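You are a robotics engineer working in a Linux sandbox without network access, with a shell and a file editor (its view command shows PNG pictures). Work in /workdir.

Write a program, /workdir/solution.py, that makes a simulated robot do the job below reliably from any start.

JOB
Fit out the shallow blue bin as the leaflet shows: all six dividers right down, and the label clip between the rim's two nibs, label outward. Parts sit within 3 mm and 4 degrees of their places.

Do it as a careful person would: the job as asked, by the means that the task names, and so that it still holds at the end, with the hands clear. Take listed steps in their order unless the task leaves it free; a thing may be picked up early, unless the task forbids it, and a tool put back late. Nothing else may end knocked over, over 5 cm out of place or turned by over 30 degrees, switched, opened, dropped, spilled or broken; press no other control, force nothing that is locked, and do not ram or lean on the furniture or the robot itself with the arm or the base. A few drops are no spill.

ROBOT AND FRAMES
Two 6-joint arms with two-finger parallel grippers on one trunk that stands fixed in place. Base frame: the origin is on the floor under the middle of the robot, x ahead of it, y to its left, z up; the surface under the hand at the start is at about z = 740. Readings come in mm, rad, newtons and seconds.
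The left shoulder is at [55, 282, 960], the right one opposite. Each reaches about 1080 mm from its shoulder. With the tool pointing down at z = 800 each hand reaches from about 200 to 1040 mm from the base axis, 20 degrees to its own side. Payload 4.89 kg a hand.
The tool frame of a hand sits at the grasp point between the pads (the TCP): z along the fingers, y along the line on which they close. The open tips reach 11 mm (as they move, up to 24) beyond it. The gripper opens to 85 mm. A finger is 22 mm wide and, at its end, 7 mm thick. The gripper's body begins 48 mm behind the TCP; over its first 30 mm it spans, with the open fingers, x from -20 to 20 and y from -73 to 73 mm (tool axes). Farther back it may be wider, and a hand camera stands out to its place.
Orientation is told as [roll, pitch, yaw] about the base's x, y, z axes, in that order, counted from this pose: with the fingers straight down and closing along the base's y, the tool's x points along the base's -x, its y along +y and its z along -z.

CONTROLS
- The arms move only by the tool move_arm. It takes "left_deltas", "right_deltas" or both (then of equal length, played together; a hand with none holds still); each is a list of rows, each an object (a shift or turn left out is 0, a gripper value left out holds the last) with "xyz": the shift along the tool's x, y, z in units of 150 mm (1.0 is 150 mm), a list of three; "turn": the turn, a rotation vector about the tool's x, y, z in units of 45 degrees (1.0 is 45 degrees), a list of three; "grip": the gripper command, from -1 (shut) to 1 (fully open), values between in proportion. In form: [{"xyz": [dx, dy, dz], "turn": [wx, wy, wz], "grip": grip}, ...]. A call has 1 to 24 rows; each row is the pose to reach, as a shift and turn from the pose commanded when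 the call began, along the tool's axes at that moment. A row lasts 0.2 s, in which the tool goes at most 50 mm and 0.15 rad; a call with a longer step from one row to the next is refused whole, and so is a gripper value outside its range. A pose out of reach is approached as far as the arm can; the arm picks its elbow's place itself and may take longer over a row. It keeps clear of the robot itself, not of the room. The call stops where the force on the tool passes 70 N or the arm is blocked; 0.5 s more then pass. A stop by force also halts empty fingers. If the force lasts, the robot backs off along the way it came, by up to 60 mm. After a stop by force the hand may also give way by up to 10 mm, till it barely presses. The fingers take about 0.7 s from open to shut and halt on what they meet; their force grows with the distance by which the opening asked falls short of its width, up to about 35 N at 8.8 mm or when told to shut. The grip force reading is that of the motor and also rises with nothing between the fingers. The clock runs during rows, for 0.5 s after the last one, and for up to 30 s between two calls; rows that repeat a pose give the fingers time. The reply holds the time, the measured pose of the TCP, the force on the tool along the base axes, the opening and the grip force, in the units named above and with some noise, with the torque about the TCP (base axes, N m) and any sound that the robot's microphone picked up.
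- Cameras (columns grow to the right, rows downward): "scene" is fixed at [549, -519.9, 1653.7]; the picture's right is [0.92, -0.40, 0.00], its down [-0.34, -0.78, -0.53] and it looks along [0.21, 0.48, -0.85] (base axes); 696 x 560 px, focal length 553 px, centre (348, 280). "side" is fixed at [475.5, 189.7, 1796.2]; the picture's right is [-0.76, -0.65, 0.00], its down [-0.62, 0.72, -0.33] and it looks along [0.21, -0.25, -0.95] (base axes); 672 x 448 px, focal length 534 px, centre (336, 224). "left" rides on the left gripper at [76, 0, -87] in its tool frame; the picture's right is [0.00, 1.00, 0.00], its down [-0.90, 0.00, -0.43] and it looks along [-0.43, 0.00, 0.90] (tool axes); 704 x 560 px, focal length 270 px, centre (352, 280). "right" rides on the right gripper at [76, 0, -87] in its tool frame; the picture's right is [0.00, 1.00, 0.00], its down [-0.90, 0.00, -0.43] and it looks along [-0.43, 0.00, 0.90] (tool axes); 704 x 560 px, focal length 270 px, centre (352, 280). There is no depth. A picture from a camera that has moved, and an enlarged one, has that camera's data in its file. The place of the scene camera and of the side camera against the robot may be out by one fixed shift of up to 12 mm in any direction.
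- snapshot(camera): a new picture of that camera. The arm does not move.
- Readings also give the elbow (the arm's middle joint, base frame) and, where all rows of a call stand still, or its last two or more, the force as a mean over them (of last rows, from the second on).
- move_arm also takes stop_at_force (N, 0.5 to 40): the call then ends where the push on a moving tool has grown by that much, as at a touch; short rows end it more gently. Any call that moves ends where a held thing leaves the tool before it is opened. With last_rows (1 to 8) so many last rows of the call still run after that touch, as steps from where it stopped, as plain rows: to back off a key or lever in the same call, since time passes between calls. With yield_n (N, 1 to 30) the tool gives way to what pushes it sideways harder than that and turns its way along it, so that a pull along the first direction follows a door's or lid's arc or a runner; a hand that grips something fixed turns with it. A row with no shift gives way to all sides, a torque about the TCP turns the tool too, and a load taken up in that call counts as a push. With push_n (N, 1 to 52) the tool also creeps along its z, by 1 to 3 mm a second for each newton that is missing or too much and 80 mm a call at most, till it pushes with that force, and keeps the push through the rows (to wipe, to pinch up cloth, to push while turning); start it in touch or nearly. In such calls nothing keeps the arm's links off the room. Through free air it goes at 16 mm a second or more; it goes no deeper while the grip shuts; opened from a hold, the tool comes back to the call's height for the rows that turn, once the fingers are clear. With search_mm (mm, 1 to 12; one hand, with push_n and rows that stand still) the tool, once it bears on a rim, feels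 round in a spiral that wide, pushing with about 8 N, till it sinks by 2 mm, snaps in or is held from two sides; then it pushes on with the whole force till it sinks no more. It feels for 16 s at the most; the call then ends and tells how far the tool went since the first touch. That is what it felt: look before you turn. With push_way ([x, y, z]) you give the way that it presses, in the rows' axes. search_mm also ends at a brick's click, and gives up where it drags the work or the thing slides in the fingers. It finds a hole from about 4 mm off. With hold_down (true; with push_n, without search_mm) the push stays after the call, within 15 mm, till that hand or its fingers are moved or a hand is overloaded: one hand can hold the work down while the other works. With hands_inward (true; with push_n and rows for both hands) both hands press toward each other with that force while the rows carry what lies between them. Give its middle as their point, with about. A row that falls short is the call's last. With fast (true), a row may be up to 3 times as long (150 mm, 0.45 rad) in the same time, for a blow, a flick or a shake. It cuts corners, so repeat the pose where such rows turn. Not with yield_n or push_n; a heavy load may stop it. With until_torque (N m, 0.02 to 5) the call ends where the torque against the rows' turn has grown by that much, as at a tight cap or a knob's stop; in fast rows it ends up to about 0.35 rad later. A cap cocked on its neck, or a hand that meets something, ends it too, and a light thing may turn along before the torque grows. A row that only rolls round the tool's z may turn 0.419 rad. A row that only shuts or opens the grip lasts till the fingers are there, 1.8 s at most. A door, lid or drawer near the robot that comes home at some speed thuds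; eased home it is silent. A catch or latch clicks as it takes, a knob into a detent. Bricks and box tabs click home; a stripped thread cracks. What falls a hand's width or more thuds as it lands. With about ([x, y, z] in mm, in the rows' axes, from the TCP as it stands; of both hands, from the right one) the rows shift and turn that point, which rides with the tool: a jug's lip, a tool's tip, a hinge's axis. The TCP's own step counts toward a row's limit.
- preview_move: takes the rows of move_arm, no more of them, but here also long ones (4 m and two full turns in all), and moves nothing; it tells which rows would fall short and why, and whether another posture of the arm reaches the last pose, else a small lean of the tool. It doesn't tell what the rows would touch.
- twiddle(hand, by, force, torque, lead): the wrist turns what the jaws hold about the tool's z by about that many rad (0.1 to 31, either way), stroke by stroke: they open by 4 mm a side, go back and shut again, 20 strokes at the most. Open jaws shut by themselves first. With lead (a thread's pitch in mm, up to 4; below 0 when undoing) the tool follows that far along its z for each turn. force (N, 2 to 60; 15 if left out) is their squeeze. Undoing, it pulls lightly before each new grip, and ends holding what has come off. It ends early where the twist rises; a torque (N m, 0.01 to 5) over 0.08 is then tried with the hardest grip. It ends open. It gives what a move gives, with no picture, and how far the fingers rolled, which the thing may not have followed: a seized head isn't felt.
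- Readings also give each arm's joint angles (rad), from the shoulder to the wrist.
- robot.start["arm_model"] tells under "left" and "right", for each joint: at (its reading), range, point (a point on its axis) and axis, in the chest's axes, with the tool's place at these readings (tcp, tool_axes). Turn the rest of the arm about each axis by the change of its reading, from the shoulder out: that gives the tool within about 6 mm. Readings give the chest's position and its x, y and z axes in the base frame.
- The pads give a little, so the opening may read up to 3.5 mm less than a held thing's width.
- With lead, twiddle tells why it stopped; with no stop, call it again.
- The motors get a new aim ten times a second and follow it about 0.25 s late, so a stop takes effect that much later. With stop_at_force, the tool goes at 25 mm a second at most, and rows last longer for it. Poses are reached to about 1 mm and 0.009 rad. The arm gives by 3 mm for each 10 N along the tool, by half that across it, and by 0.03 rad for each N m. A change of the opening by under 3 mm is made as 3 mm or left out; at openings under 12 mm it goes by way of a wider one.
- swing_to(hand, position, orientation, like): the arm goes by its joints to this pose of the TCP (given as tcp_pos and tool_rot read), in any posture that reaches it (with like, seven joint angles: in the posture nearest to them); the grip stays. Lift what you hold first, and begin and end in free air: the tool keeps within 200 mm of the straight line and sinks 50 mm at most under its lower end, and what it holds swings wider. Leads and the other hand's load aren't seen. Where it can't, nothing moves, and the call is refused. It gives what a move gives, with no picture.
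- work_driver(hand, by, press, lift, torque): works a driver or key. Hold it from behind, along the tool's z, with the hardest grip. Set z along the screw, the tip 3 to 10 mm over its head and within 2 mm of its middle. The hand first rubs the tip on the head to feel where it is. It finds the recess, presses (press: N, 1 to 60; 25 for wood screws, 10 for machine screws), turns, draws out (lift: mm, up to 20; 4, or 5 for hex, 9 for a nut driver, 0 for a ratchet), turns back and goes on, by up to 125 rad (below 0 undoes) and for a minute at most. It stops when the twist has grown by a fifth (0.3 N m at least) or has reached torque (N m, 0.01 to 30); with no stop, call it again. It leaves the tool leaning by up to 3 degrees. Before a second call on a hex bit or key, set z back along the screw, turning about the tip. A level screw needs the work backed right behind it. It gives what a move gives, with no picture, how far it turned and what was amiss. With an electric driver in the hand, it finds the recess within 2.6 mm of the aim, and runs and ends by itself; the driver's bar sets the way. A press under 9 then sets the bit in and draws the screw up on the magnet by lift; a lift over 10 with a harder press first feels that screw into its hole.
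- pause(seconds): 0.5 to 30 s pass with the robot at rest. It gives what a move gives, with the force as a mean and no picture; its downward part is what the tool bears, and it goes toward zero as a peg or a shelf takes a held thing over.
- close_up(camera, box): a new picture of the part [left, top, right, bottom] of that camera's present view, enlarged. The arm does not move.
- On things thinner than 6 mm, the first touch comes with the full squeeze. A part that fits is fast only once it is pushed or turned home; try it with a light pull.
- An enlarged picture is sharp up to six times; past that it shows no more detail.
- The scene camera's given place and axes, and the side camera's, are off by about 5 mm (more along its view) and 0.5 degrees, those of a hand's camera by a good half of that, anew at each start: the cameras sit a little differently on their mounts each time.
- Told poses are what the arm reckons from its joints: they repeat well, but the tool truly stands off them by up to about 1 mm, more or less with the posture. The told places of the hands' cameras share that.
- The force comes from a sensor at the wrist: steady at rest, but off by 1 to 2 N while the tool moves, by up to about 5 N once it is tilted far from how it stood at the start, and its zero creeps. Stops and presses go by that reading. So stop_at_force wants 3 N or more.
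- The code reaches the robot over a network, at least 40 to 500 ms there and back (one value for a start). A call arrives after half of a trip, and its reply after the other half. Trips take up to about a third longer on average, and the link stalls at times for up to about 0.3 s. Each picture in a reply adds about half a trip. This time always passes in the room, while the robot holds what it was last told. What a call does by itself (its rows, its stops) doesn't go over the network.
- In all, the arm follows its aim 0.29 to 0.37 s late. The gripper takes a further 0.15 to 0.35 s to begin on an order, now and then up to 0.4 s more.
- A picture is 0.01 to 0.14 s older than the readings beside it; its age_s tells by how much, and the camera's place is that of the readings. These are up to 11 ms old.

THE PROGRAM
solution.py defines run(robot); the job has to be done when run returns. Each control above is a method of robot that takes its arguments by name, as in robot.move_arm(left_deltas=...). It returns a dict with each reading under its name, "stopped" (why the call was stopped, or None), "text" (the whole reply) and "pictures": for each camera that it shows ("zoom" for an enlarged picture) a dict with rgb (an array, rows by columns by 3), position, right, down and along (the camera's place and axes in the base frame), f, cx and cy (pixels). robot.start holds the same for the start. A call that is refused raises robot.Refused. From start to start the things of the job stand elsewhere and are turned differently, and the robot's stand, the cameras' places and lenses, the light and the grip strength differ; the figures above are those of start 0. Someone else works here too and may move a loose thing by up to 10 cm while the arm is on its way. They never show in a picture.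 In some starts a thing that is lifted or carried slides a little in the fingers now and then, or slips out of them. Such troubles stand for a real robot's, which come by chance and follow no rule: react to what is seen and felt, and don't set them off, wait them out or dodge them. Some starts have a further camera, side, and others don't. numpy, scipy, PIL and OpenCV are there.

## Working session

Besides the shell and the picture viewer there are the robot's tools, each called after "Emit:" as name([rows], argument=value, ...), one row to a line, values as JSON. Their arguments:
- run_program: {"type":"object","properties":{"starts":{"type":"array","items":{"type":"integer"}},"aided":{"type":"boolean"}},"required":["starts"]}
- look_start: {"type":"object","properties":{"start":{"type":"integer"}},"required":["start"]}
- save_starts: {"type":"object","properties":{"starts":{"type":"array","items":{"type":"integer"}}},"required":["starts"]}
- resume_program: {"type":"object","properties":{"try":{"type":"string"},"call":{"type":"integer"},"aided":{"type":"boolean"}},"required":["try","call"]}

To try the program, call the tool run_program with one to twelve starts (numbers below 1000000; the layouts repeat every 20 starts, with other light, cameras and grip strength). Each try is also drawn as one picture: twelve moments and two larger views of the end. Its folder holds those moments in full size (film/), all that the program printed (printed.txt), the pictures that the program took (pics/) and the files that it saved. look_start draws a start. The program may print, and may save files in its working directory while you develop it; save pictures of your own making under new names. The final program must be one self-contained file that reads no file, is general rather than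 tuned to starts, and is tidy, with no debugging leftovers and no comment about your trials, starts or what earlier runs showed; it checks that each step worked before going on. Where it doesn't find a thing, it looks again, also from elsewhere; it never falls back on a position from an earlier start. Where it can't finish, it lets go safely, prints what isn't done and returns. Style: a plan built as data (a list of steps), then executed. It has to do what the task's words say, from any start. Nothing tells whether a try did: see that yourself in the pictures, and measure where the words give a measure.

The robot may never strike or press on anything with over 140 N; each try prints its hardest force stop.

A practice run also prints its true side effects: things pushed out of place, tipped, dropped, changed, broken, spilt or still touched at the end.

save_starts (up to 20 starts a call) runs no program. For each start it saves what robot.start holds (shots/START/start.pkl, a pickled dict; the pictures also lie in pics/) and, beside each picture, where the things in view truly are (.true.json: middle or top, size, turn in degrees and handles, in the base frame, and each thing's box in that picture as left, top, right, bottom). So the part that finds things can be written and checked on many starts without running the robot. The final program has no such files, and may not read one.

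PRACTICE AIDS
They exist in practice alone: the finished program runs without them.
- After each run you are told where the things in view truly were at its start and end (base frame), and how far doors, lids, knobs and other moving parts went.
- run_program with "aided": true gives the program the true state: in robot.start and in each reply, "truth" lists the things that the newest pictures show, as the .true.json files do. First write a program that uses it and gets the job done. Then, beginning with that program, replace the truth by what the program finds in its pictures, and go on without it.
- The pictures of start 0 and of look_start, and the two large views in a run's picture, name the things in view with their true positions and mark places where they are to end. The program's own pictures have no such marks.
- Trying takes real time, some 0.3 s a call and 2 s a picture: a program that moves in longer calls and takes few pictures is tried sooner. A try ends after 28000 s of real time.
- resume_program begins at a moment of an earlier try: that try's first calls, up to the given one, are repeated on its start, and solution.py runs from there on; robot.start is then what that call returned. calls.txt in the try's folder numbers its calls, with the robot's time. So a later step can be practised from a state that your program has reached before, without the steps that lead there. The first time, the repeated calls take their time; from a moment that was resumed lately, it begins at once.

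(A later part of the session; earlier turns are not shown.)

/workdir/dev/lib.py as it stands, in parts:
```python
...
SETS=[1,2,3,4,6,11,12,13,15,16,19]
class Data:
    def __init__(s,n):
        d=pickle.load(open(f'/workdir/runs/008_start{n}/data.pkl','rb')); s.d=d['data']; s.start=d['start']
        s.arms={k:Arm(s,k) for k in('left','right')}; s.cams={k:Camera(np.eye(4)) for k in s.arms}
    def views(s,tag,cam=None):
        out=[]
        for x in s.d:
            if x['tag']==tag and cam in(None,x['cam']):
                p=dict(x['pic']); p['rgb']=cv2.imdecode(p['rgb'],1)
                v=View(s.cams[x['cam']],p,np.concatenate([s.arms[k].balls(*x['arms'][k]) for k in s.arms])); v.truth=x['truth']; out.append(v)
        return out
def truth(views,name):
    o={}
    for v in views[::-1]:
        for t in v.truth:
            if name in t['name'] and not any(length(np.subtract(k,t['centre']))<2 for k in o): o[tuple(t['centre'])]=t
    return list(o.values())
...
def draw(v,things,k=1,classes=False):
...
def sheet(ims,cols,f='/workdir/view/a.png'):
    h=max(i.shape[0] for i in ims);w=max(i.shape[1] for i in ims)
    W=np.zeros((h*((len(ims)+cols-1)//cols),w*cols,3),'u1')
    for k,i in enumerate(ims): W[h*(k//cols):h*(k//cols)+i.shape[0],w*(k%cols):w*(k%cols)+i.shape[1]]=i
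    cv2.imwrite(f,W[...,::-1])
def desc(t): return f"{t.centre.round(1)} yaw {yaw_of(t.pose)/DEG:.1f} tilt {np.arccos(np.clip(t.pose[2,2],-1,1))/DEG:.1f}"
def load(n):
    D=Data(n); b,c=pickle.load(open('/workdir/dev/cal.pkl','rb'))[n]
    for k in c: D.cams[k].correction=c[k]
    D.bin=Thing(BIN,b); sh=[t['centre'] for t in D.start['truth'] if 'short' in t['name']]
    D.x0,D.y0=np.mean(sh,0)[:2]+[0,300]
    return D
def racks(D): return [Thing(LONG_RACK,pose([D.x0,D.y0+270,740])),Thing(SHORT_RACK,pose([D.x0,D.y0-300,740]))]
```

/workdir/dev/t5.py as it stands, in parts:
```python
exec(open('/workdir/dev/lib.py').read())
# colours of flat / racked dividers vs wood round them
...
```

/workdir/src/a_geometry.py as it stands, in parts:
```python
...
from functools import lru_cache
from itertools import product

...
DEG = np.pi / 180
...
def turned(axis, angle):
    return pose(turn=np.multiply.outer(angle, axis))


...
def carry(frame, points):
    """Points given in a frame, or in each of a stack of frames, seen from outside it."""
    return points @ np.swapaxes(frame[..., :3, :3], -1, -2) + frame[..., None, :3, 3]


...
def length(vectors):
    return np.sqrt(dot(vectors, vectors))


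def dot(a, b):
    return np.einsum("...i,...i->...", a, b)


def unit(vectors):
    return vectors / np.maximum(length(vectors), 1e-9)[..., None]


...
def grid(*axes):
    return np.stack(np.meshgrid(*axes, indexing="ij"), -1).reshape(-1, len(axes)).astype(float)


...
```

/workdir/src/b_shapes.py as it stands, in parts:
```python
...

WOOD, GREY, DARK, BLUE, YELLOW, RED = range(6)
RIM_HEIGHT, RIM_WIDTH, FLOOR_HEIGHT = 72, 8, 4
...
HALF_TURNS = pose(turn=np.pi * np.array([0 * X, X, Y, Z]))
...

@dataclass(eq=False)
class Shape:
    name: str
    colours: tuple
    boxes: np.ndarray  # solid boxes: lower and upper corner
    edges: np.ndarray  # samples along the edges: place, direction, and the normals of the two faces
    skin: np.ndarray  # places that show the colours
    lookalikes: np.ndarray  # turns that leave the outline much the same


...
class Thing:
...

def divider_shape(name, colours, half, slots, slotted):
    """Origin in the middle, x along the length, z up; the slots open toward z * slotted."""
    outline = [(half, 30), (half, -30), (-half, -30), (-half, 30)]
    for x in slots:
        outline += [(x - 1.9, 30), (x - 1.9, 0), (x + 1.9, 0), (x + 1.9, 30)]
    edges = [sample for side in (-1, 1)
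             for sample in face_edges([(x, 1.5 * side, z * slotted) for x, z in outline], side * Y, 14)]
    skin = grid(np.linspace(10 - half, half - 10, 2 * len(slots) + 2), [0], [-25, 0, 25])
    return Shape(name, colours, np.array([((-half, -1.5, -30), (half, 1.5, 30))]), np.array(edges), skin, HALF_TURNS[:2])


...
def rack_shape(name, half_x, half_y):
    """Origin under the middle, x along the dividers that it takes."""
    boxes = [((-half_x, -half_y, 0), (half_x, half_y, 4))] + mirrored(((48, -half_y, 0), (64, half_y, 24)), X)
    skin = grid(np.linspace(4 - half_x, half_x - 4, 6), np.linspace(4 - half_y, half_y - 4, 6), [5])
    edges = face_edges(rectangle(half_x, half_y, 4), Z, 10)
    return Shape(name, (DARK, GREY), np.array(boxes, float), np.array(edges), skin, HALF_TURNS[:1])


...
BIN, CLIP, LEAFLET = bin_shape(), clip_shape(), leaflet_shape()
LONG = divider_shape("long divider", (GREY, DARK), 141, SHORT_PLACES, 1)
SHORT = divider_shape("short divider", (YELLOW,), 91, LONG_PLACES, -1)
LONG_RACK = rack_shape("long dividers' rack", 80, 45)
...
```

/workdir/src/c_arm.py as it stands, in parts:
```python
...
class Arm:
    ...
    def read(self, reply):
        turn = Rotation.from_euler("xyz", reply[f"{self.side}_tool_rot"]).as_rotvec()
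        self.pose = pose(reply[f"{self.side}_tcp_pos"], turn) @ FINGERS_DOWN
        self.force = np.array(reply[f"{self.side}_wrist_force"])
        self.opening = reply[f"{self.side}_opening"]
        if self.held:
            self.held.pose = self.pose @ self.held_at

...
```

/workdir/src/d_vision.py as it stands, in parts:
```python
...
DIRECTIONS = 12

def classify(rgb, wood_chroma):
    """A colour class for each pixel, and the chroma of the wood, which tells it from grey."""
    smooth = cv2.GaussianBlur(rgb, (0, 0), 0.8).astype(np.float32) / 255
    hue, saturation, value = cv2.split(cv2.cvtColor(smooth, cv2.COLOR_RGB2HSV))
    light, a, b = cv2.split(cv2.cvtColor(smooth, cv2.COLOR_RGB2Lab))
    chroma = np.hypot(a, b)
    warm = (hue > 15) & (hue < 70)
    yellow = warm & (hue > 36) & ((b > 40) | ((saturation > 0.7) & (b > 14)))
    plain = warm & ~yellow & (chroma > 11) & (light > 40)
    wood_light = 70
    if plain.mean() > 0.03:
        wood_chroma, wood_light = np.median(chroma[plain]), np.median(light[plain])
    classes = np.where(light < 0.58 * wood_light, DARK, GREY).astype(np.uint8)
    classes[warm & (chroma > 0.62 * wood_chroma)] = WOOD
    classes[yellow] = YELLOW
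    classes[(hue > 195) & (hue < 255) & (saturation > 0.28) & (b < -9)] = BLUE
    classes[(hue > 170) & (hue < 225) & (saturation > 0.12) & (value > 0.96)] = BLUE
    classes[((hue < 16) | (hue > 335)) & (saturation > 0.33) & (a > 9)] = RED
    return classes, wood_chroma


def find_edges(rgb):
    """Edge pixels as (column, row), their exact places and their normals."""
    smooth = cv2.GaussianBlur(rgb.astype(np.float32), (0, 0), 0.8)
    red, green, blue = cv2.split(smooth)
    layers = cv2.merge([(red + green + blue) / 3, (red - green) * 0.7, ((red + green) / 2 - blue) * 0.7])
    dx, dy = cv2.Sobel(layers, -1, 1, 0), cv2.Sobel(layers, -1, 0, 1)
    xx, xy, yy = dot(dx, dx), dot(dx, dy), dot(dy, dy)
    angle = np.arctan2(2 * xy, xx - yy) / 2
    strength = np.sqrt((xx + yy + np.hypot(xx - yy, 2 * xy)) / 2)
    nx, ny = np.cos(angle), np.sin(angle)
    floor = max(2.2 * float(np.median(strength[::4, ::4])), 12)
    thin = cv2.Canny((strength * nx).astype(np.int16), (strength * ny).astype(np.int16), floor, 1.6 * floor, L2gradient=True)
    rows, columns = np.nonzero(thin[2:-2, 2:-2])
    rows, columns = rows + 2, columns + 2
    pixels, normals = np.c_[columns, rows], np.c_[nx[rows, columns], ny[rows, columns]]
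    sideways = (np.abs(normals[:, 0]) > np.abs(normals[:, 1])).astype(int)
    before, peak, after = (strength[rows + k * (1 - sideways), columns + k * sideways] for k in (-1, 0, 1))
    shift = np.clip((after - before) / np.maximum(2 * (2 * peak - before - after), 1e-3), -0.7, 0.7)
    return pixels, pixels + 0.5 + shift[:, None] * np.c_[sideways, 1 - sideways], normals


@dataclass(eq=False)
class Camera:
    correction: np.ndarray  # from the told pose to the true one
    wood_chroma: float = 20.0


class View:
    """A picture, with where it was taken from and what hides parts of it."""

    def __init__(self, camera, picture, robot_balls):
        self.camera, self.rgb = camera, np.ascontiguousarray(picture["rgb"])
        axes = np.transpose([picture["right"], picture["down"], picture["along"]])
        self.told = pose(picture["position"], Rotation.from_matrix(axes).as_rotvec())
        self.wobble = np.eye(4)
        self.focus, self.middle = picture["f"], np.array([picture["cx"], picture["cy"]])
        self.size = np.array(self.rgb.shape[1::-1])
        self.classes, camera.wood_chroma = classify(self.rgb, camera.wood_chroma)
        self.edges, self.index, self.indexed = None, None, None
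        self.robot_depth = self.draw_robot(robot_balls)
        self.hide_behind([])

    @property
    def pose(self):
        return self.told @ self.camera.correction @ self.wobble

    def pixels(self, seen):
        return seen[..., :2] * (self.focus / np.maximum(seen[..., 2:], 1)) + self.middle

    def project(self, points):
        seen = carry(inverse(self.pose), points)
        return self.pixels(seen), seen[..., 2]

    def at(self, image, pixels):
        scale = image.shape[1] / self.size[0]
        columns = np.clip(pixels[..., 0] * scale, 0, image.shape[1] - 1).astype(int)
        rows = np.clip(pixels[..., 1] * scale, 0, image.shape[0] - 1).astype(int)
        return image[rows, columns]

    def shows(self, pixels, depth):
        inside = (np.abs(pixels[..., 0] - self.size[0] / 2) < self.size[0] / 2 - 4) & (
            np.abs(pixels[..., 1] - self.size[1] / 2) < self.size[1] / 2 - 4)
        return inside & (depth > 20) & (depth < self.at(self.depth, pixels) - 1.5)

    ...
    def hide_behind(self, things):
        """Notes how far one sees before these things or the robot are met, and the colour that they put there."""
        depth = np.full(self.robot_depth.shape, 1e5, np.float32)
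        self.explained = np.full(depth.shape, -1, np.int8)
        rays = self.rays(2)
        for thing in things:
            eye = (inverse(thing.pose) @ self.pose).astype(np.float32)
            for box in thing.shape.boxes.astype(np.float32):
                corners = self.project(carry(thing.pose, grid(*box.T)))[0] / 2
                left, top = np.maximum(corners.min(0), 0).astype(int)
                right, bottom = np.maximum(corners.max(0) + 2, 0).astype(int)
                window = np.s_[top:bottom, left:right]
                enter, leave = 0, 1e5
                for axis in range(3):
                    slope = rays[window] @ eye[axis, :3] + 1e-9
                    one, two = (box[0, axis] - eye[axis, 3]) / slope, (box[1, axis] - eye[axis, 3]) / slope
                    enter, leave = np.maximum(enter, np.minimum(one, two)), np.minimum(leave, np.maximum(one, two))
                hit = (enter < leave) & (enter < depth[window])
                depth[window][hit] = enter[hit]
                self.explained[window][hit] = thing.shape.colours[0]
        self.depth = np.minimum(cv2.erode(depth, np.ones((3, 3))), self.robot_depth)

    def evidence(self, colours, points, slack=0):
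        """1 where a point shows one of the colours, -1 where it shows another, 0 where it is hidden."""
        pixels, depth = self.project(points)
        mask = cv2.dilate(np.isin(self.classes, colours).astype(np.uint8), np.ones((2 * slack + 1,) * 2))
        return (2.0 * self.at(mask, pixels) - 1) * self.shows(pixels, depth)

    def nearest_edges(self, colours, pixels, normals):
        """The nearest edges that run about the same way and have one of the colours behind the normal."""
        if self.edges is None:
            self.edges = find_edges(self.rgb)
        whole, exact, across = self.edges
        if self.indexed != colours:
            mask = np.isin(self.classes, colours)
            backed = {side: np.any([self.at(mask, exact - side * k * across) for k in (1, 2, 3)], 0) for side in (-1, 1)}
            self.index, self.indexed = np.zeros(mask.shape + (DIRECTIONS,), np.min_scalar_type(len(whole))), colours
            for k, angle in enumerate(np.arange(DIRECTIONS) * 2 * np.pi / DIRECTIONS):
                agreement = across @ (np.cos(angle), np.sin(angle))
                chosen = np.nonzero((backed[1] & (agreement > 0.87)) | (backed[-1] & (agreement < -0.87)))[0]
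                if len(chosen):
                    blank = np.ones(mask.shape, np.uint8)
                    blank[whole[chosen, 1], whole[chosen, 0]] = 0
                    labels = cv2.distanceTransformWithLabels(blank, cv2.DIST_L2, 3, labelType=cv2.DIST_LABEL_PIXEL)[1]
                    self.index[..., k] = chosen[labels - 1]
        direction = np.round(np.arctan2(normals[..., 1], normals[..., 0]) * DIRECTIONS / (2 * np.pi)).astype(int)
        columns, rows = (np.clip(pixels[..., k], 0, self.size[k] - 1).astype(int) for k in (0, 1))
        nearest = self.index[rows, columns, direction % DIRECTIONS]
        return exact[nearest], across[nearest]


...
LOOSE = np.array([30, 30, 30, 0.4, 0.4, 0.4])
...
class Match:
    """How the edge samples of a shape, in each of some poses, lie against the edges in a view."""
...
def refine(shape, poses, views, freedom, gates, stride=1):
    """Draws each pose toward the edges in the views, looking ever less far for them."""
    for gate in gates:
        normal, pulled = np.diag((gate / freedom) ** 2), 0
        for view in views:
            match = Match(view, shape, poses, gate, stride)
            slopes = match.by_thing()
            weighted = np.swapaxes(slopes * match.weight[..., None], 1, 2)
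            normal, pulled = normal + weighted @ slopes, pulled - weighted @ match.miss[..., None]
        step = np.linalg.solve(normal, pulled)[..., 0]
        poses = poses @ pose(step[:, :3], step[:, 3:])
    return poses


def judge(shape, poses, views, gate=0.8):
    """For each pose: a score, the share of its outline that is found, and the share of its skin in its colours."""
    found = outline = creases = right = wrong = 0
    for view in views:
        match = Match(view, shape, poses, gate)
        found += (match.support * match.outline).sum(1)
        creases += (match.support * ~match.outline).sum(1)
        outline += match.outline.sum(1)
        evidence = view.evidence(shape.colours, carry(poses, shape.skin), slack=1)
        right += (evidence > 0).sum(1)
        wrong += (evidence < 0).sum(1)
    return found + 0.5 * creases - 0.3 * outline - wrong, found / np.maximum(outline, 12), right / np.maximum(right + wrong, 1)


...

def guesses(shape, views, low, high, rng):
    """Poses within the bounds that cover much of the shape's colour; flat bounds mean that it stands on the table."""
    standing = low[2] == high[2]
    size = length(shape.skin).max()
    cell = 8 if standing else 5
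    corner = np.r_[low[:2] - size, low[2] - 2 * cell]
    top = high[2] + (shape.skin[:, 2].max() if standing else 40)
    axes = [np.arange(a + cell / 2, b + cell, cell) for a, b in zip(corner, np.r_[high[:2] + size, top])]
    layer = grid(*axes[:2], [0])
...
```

```bash
cd /workdir && python - <<'E'
s=open('src/d_vision.py').read()
a=s.index('def classify('); b=s.index('def find_edges(')
s=s[:a]+'''class Camera:
    """What is learned about a camera as its pictures come in."""

    def __init__(self):
        self.correction = np.eye(4)  # from the told pose to the true one
        self.wood = np.array([[38.0, 20.0]])  # samples of the table's hue and chroma

    def classify(self, rgb):
        """A colour class for each pixel. Yellow and grey are told from the wood by how this camera shows it."""
        smooth = cv2.GaussianBlur(rgb, (0, 0), 0.8).astype(np.float32) / 255
        hue, saturation, value = cv2.split(cv2.cvtColor(smooth, cv2.COLOR_RGB2HSV))
        light, a, b = cv2.split(cv2.cvtColor(smooth, cv2.COLOR_RGB2Lab))
        chroma = np.hypot(a, b)
        warm = (hue > 15) & (hue < 70)
        yellow = warm & (hue > 36) & ((b > 40) | ((saturation > 0.7) & (b > 14)))
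        plain = warm & ~yellow & (chroma > 9) & (light > 40) & (value < 0.98)
        self.wood = np.r_[self.wood, np.c_[hue[plain], chroma[plain]][::400]]
        wood_hue, wood_chroma = np.median(self.wood, 0)
        classes = np.where(light > 96, GLARE, GREY).astype(np.uint8)
        classes[warm & (chroma > 0.62 * wood_chroma)] = WOOD
        classes[yellow | (warm & (hue > wood_hue + 7) & (chroma > 1.45 * wood_chroma))] = YELLOW
        classes[(hue > 195) & (hue < 255) & (saturation > 0.28) & (b < -9)] = BLUE
        classes[(hue > 170) & (hue < 225) & (saturation > 0.12) & (value > 0.96)] = BLUE
        classes[((hue < 16) | (hue > 335)) & (saturation > 0.33) & (a > 9)] = RED
        return classes


'''+s[b:]
a=s.index('@dataclass(eq=False)\nclass Camera'); b=s.index('class View')
s=s[:a]+s[b:]
s=s.replace('self.classes, camera.wood_chroma = classify(self.rgb, camera.wood_chroma)','self.classes = camera.classify(self.rgb)')
s=s.replace('''        self.edges, self.index, self.indexed = None, None, None
''','''        self.edges, self.index, self.indexed = find_edges(self.rgb), None, None
''')
s=s.replace('''        """Notes how far one sees before these things or the robot are met, and the colour that they put there."""''','''        """Notes how far one sees before these things or the robot are met. Their outlines count for nothing else."""''')
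s=s.replace('''        self.explained = np.full(depth.shape, -1, np.int8)
''','''        owner = np.zeros(depth.shape, np.uint8)
''').replace('for thing in things:\n            eye','for number, thing in enumerate(things, 1):\n            eye')
s=s.replace('''self.explained[window][hit] = thing.shape.colours[0]
        self.depth = np.minimum(cv2.erode(depth, np.ones((3, 3))), self.robot_depth)
''','''owner[window][hit] = number
        depth[cv2.morphologyEx(owner, cv2.MORPH_GRADIENT, np.ones((3, 3))) > 0] = 0
        self.depth = np.minimum(depth, self.robot_depth)
''')
a=s.index('    def evidence('); b=s.index('            self.index, self.indexed = np.zeros')
s=s[:a]+'''    def evidence(self, colour, points):
        """1 where a point shows the colour, -1 where it shows another, 0 where it is hidden or in the glare."""
        pixels, depth = self.project(points)
        mask = cv2.dilate((self.classes == colour).astype(np.uint8), np.ones((3, 3)))
        return np.where(self.at(mask, pixels), 1, (self.at(self.classes, pixels) == GLARE) - 1) * self.shows(pixels, depth)

    def backed(self, colour, side):
        """Which edge pixels have the colour on that side of them."""
        _, exact, across = self.edges
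        return np.any([self.at(self.classes, exact - side * k * across) == colour for k in (1, 2, 3)], 0)

    def lines(self, colour):
        """The straight edges of that colour, each as the two rays to its ends."""
        whole, exact, across = self.edges
        free = (self.backed(colour, 1) | self.backed(colour, -1)) & (self.at(self.depth, exact) > 120)
        whole, exact, across = whole[free], exact[free], across[free]
        sketch = np.zeros(self.classes.shape, np.uint8)
        sketch[whole[:, 1], whole[:, 0]] = 1
        seeds = cv2.HoughLinesP(sketch, 1, DEG, 14, minLineLength=16, maxLineGap=3)
        seeds = np.zeros((0, 2, 2)) if seeds is None else seeds.reshape(-1, 2, 2) + 0.5
        unused, found = np.ones(len(exact), bool), []
        for start, end in seeds[np.argsort(-length(seeds[:, 1] - seeds[:, 0]))]:
            middle, along = (start + end) / 2, unit(end - start)
            for _ in range(3):
                normal = np.array([-along[1], along[0]])
                near = np.nonzero((np.abs((exact - middle) @ normal) < 1.2) & (np.abs(across @ normal) > 0.92))[0]
                near = near[np.argsort(exact[near] @ along)]
                runs = np.split(near, np.nonzero(np.diff(exact[near] @ along) > 0.045 * self.focus)[0] + 1)
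                run = min(runs, key=lambda run: length(exact[run] - middle).min(initial=1e3))
                if unused[run].sum() < max(10, len(run) / 2):
                    break
                middle = exact[run].mean(0)
                along = np.linalg.eigh(np.cov(exact[run].T))[1][:, 1]
            else:
                unused[run] = False
                found.append(middle + np.outer((exact[run[[0, -1]]] - middle) @ along, along))
        return self.directions(np.reshape(found, (-1, 2, 2)))

    def directions(self, pixels):
        flat = (pixels - self.middle) / self.focus
        return unit(np.concatenate([flat, np.ones_like(flat[..., :1])], -1)) @ self.pose[:3, :3].T

    def nearest_edges(self, colour, pixels, normals):
        """The nearest edges that run about the same way and have the colour behind the normal."""
        whole, exact, across = self.edges
        if self.indexed != colour:
            backed = {side: self.backed(colour, side) for side in (-1, 1)}
'''+s[b:]
s=s.replace('np.zeros(mask.shape + (DIRECTIONS,), np.min_scalar_type(len(whole))), colours','np.zeros(self.classes.shape + (DIRECTIONS,), np.min_scalar_type(len(whole))), colour').replace('blank = np.ones(mask.shape, np.uint8)','blank = np.ones(self.classes.shape, np.uint8)')
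s=s.replace('shape.colours','shape.colour').replace(', slack=1)',')')
a=s.index('def guesses(')
s=s[:a]+'''def edges_in_space(colour, views, low, high):
    """Straight edges within the bounds that two views may both show, as pairs of ends; the likeliest first."""
    lines = [view.lines(colour) for view in views]
    found, merits = [], []
    for one, two in combinations(range(len(views)), 2):
        eyes = views[one].pose[:3, 3], views[two].pose[:3, 3]
        rays = [bundle.reshape(-1, 2, 3) for bundle in np.broadcast_arrays(lines[one][:, None], lines[two][None])]
        planes = [unit(np.cross(bundle[:, 0], bundle[:, 1])) for bundle in rays]
        along = np.cross(*planes)
        good, along = length(along) > 0.17, unit(along)
        spans = []
        for k in (0, 1):
            ranges = (planes[1 - k] @ (eyes[1 - k] - eyes[k]))[:, None] / (dot(rays[k], planes[1 - k][:, None]) + 1e-9)
            ends = eyes[k] + ranges[..., None] * rays[k]
            good &= (ranges > 60).all(1) & (ends[..., 2] > low[2]).all(1) & (ends[..., 2] < high[2]).all(1)
            spans.append(np.sort(dot(ends, along[:, None]), 1))
        foot = ends[:, 0] - dot(ends[:, 0], along)[:, None] * along
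        least, most = np.minimum(*spans), np.maximum(*spans)
        shared, whole = least[:, 1] - most[:, 0], most[:, 1] - least[:, 0]
        ends = foot[:, None] + np.c_[least[:, 0], most[:, 1]][..., None] * along[:, None]
        good &= (shared > 20) & (whole < 300) & (ends.mean(1) > low).all(1) & (ends.mean(1) < high).all(1)
        found.append(ends[good])
        merits.append((shared ** 1.5 / np.sqrt(whole) * (1 - np.abs(along[:, 2])))[good])
    return np.concatenate(found)[np.argsort(-np.concatenate(merits))]


def divider_guesses(shape, edges):
    """Poses of a divider that has one of the edges as a long edge, from either end on and at any roll about it."""
    half = shape.boxes[0, 1]
    along = unit(edges[:, 1] - edges[:, 0])
    aligned = turned(Z, np.arctan2(along[:, 1], along[:, 0])) @ turned(Y, -np.arcsin(along[:, 2]))
    middles = np.concatenate([pose(edges[:, 0] + half[0] * along) @ aligned, pose(edges[:, 1] - half[0] * along) @ aligned])
    return (middles[:, None] @ turned(X, np.arange(0, 360, 10) * DEG) @ pose(-half[2] * Z)).reshape(-1, 4, 4)


def scatter(poses, copies, spread, rng):
    """The poses, and copies of them moved at random."""
    noise = rng.normal(0, 1, (len(poses) * copies, 6)) * spread
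    return np.concatenate([poses, np.repeat(poses, copies, 0) @ pose(noise[:, :3], noise[:, 3:])])


def best_of(shape, poses, views, gate, count, stride=1):
    scores = np.concatenate([judge(shape, poses[k:k + 500], views, gate, stride)[0] for k in range(0, len(poses), 500)])
    return poses[np.argsort(-scores)[:count]]


def search(shape, guesses, views, freedom, rng, gate=0.8):
    """The best fit that comes of the guesses, with the shares of its outline and skin that the views confirm."""
    poses = refine(shape, best_of(shape, guesses, views, gate + 4, 60, stride=3), views, freedom, (8, 5, 3, 2), stride=2)
    poses = (best_of(shape, poses, views, gate + 0.7, 4)[:, None] @ shape.lookalikes).reshape(-1, 4, 4)
    poses = refine(shape, poses, views, freedom, (5, 3, 2, 1.2))
    poses = scatter(best_of(shape, poses, views, gate + 0.4, 3), 20, freedom / 10, rng)
    poses = refine(shape, poses, views, freedom, (3, 2, 1.2, gate))
    poses = best_of(shape, best_of(shape, poses, views, gate, 1) @ shape.lookalikes, views, gate, 1)
    _, outline, skin = judge(shape, poses, views, gate)
    return Thing(shape, poses[0]), outline[0], skin[0]
'''
s=s.replace('def judge(shape, poses, views, gate=0.8):','def judge(shape, poses, views, gate=0.8, stride=1):').replace('''        match = Match(view, shape, poses, gate)
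        found''','''        match = Match(view, shape, poses, gate, stride)
        found''').replace('return found + 0.5 * creases - 0.3 * outline - wrong,','return stride * (found + 0.5 * creases - 0.3 * outline) - wrong,')
open('src/d_vision.py','w').write(s)
s=open('src/a_geometry.py').read().replace('import product','import combinations, product'); open('src/a_geometry.py','w').write(s)
s=open('src/b_shapes.py').read()
s=s.replace('WOOD, GREY, DARK,','WOOD, GREY, GLARE,').replace('colours: tuple','colour: int').replace('(BLUE,)','BLUE').replace('(RED,)','RED').replace('(DARK, GREY)','GREY').replace('(GREY, DARK)','GREY').replace('(GREY,)','GREY').replace('(YELLOW,)','YELLOW').replace('name, colours','name, colour').replace('show the colours','show the colour')
s=s.replace('''np.array(edges), skin, HALF_TURNS[:2])''','''np.array(edges), skin,
                 np.concatenate([pose(k * (slots[1] - slots[0]) * X) @ HALF_TURNS[:2] for k in (0, -1, 1, -2, 2)]))''')
open('src/b_shapes.py','w').write(s)
E
sed -i 's/Camera(np.eye(4))/Camera()/' dev/lib.py
cat > dev/t4.py <<'E'
exec(open('/workdir/dev/lib.py').read())
rng=np.random.default_rng(0)
only=sys.argv[1:]
ims=[];good=[];N=0;T0=time.time();rej=[]
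for n in SETS:
    D=load(n)
    for tag in('long','short','dlong0','dlong1','dshort1','dshort0'):
        if only and f'{n}{tag}' not in only: continue
        vs=D.views(tag)
        if not vs: continue
        sh=LONG if 'long' in tag else SHORT
        ray=[(v.pose[:3,3],v.pose[:3,:3]@unit(np.array([0,-np.tan(15.5*DEG),1]))) for v in vs]
        c=np.mean([p+d*(770-p[2])/d[2] for p,d in ray],0)
        T=truth(vs,sh.name); near=[t for t in T if np.abs(np.array(t['centre'])-c)[:2].max()<130]
        known=[D.bin]+racks(D); found=[]; msgs=[]; left=list(near)
        for k in range(len(T)+1):
            for v in vs: v.hide_behind(known+found)
            E=edges_in_space(sh.colour,vs,c-[200,170,36],c+[200,170,110]); E=E[length(E[:,1]-E[:,0])<2*sh.boxes[0,1,0]+15]
            G=divider_guesses(sh,E[:40]); G=G[carry(G,grid(*sh.boxes[0].T))[...,2].min(1)>732]
            if not len(G):
                if left: msgs.append('no guesses')
                break
            t,o,s=search(sh,G,vs,LOOSE,rng); N+=1
            e=[length(t.centre-u['centre']) for u in T]; u=T[int(np.argmin(e))]
            tilt=np.arccos(np.clip(t.pose[2,2],-1,1))/DEG
            ok=min(e)<5 and abs(tilt-u['tilt'])<6 and not any(length(f.centre-t.centre)<3 for f in found)
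            if ok: good.append((min(e),o,s,*(t.centre-u['centre']))); left=[x for x in left if x is not u]
            if o>.5 and s>.8:
                found.append(t)
                if not ok: msgs.append(f'FALSE {desc(t)} o {o:.2f} s {s:.2f} nearest {u["centre"]} {u["tilt"]}')
            else:
                if left or ok: msgs.append(f'weak ok={ok} {desc(t)} o {o:.2f} s {s:.2f} missing {[(u["centre"],u["tilt"]) for u in left]}'); found.append(t)
                else: rej.append(o)
                break
        if msgs or only: print(n,tag,*msgs,sep=' | '); ims+=[draw(v,found)[:400] for v in vs]
g=np.array(good); print(len(g),'err',np.percentile(g[:,0],[50,90,100]),g[:,3:].mean(0),g[:,3:].std(0),'o',np.percentile(g[:,1],[0,10,50]),'s',np.percentile(g[:,2],[0,10,50]),'t/search',(time.time()-T0)/N,'rej',np.sort(rej)[-5:])
if ims: sheet(ims[:12],3)
E
python dev/t4.py
```

```text
1 | long | FALSE [1124.9  146.4  736.9] yaw -79.9 tilt 135.0 o 0.52 s 0.98 nearest [860.0, 342.0, 774.0] 0
1 | short | weak ok=True [ 860.2 -224.7  776. ] yaw -179.8 tilt 3.0 o 0.47 s 1.00 missing []
1 | dlong0 | FALSE [1130.2  138.7  733.6] yaw -78.8 tilt 134.1 o 0.52 s 0.98 nearest [853.0, 298.0, 752.0] 111
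1 | dlong1 | weak ok=False [660.2 369.8 822.3] yaw -80.8 tilt 114.8 o 0.32 s 0.98 missing [([855.0, 292.0, 741.0], 90)]
1 | dshort1 | weak ok=True [ 859.7 -224.6  775.8] yaw -179.1 tilt 4.4 o 0.46 s 0.94 missing []
2 | long | FALSE [808.  384.5 770.9] yaw -166.0 tilt 6.0 o 0.62 s 0.89 nearest [808.0, 382.0, 770.0] 0
3 | long | weak ok=True [813.  297.6 774.1] yaw 179.7 tilt 1.4 o 0.69 s 0.00 missing []
3 | dlong0 | FALSE [1029.8  177.4  906.4] yaw 83.1 tilt 90.3 o 0.53 s 0.97 nearest [799.0, 179.0, 770.0] 0
3 | dlong1 | weak ok=True [832.1  40.3 807.9] yaw -1.7 tilt 14.2 o 0.69 s 0.71 missing []
3 | dshort1 | FALSE [ 822.7 -250.6  768. ] yaw 179.8 tilt 82.2 o 0.61 s 0.81 nearest [828.0, -273.0, 761.0] 90
4 | short | FALSE [ 859.3 -176.6  781. ] yaw -179.9 tilt 2.7 o 0.53 s 1.00 nearest [860.0, -175.0, 774.0] 0
4 | dlong1 | FALSE [1139.1  127.6  733.8] yaw -78.5 tilt 37.1 o 0.61 s 1.00 nearest [890.0, 258.0, 741.0] 90
6 | long | FALSE [1089.5  181.9  779.5] yaw 100.3 tilt 147.0 o 0.53 s 1.00 nearest [928.0, 286.0, 741.0] 90
6 | short | FALSE [ 861.9 -133.6  775.4] yaw 179.3 tilt 16.2 o 0.60 s 0.86 nearest [860.0, -125.0, 774.0] 0 | weak ok=False [ 858.8 -175.2  776.7] yaw 179.5 tilt 1.2 o 0.08 s 0.00 missing [([860.0, -125.0, 774.0], 0)]
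11 | dlong1 | FALSE [1061.   108.   756.7] yaw -91.6 tilt 41.3 o 0.60 s 0.97 nearest [826.0, 226.0, 792.0] 94
11 | dshort1 | FALSE [ 812.9 -197.3  807.9] yaw -1.7 tilt 105.1 o 0.53 s 0.92 nearest [810.0, -175.0, 774.0] 0
12 | dlong1 | FALSE [796.5 123.5 779.7] yaw -95.7 tilt 175.5 o 0.58 s 1.00 nearest [843.0, 294.0, 748.0] 78
12 | dshort1 | FALSE [853.6 -74.5 730.8] yaw 174.2 tilt 51.0 o 0.55 s 1.00 nearest [855.0, -68.0, 741.0] 90
13 | long | weak ok=True [925.5 322.6 773.5] yaw 167.7 tilt 0.6 o 0.46 s 1.00 missing []
13 | dlong0 | FALSE [840.7 107.8 742.1] yaw 163.3 tilt 111.1 o 0.76 s 1.00 nearest [814.0, 212.0, 770.0] 0
13 | dshort1 | weak ok=True [ 811.4 -149.1  771.4] yaw -150.8 tilt 0.0 o 0.68 s 0.71 missing []
13 | dshort0 | FALSE [ 800.9 -351.1  804.4] yaw 0.1 tilt 100.4 o 0.55 s 0.92 nearest [810.0, -375.0, 774.0] 0
15 | dlong1 | FALSE [874.5 313.9 764.2] yaw -97.4 tilt 140.5 o 0.61 s 1.00 nearest [651.0, 325.0, 756.0] 87
15 | dshort0 | FALSE [ 659.1 -210.1  774.4] yaw -178.9 tilt 31.1 o 0.60 s 0.84 nearest [660.0, -225.0, 774.0] 0
16 | dlong1 | FALSE [1017.3   37.6  763.8] yaw -103.5 tilt 38.3 o 0.59 s 0.99 nearest [879.0, 338.0, 741.0] 90
16 | dshort1 | weak ok=True [810.3 -75.5 773.9] yaw -0.1 tilt 0.2 o 0.76 s 0.77 missing []
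19 | long | FALSE [874.9 112.6 789.5] yaw -82.2 tilt 144.4 o 0.53 s 0.98 nearest [660.0, 342.0, 774.0] 0
19 | dlong1 | FALSE [911.1 103.9 747.5] yaw -86.0 tilt 133.5 o 0.61 s 1.00 nearest [663.0, 316.0, 770.0] 0
168 err [1.83 2.98 4.24] [ 0.25 -0.26  1.16] [0.88 0.88 1.16] o [0.46 0.66 0.78] s [0.   0.93 1.  ] t/search 0.24237218317778214 rej [0.48 0.48 0.53 0.6  0.63]/workdir/src/d_vision.py:320: RuntimeWarning: invalid value encountered in power
  merits.append((shared ** 1.5 / np.sqrt(whole) * (1 - np.abs(along[:, 2])))[good])
```

```bash
cd /workdir && sed -i 's/merits.append((shared \*\* 1.5/merits.append((np.abs(shared) ** 1.5/' src/d_vision.py && sed -i 's/ims+=\[draw(v,found)\[:400\] for v in vs\]/ims+=[draw(v,found,2)[40:600,340:1040] for v in vs]/' dev/t4.py && python dev/t4.py 1short 2long 6short
```

```text
1 | short | weak ok=True [ 861.8 -225.6  778.3] yaw 179.9 tilt 4.2 o 0.38 s 1.00 missing []
2 | long | FALSE [807.8 384.5 771.9] yaw -166.1 tilt 6.4 o 0.61 s 0.89 nearest [808.0, 382.0, 770.0] 0
6 | short | FALSE [ 860.5 -133.6  775.3] yaw 179.3 tilt 16.2 o 0.60 s 0.85 nearest [860.0, -125.0, 774.0] 0 | weak ok=False [ 859.1 -175.1  776.8] yaw 179.5 tilt 1.3 o 0.08 s 0.00 missing [([860.0, -125.0, 774.0], 0)]
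10 err [2.09 2.74 4.69] [ 0.57 -0.89  0.81] [0.8  0.75 1.58] o [0.38 0.65 0.75] s [0.95 0.97 1.  ] t/search 0.23960027327904335 rej []
```

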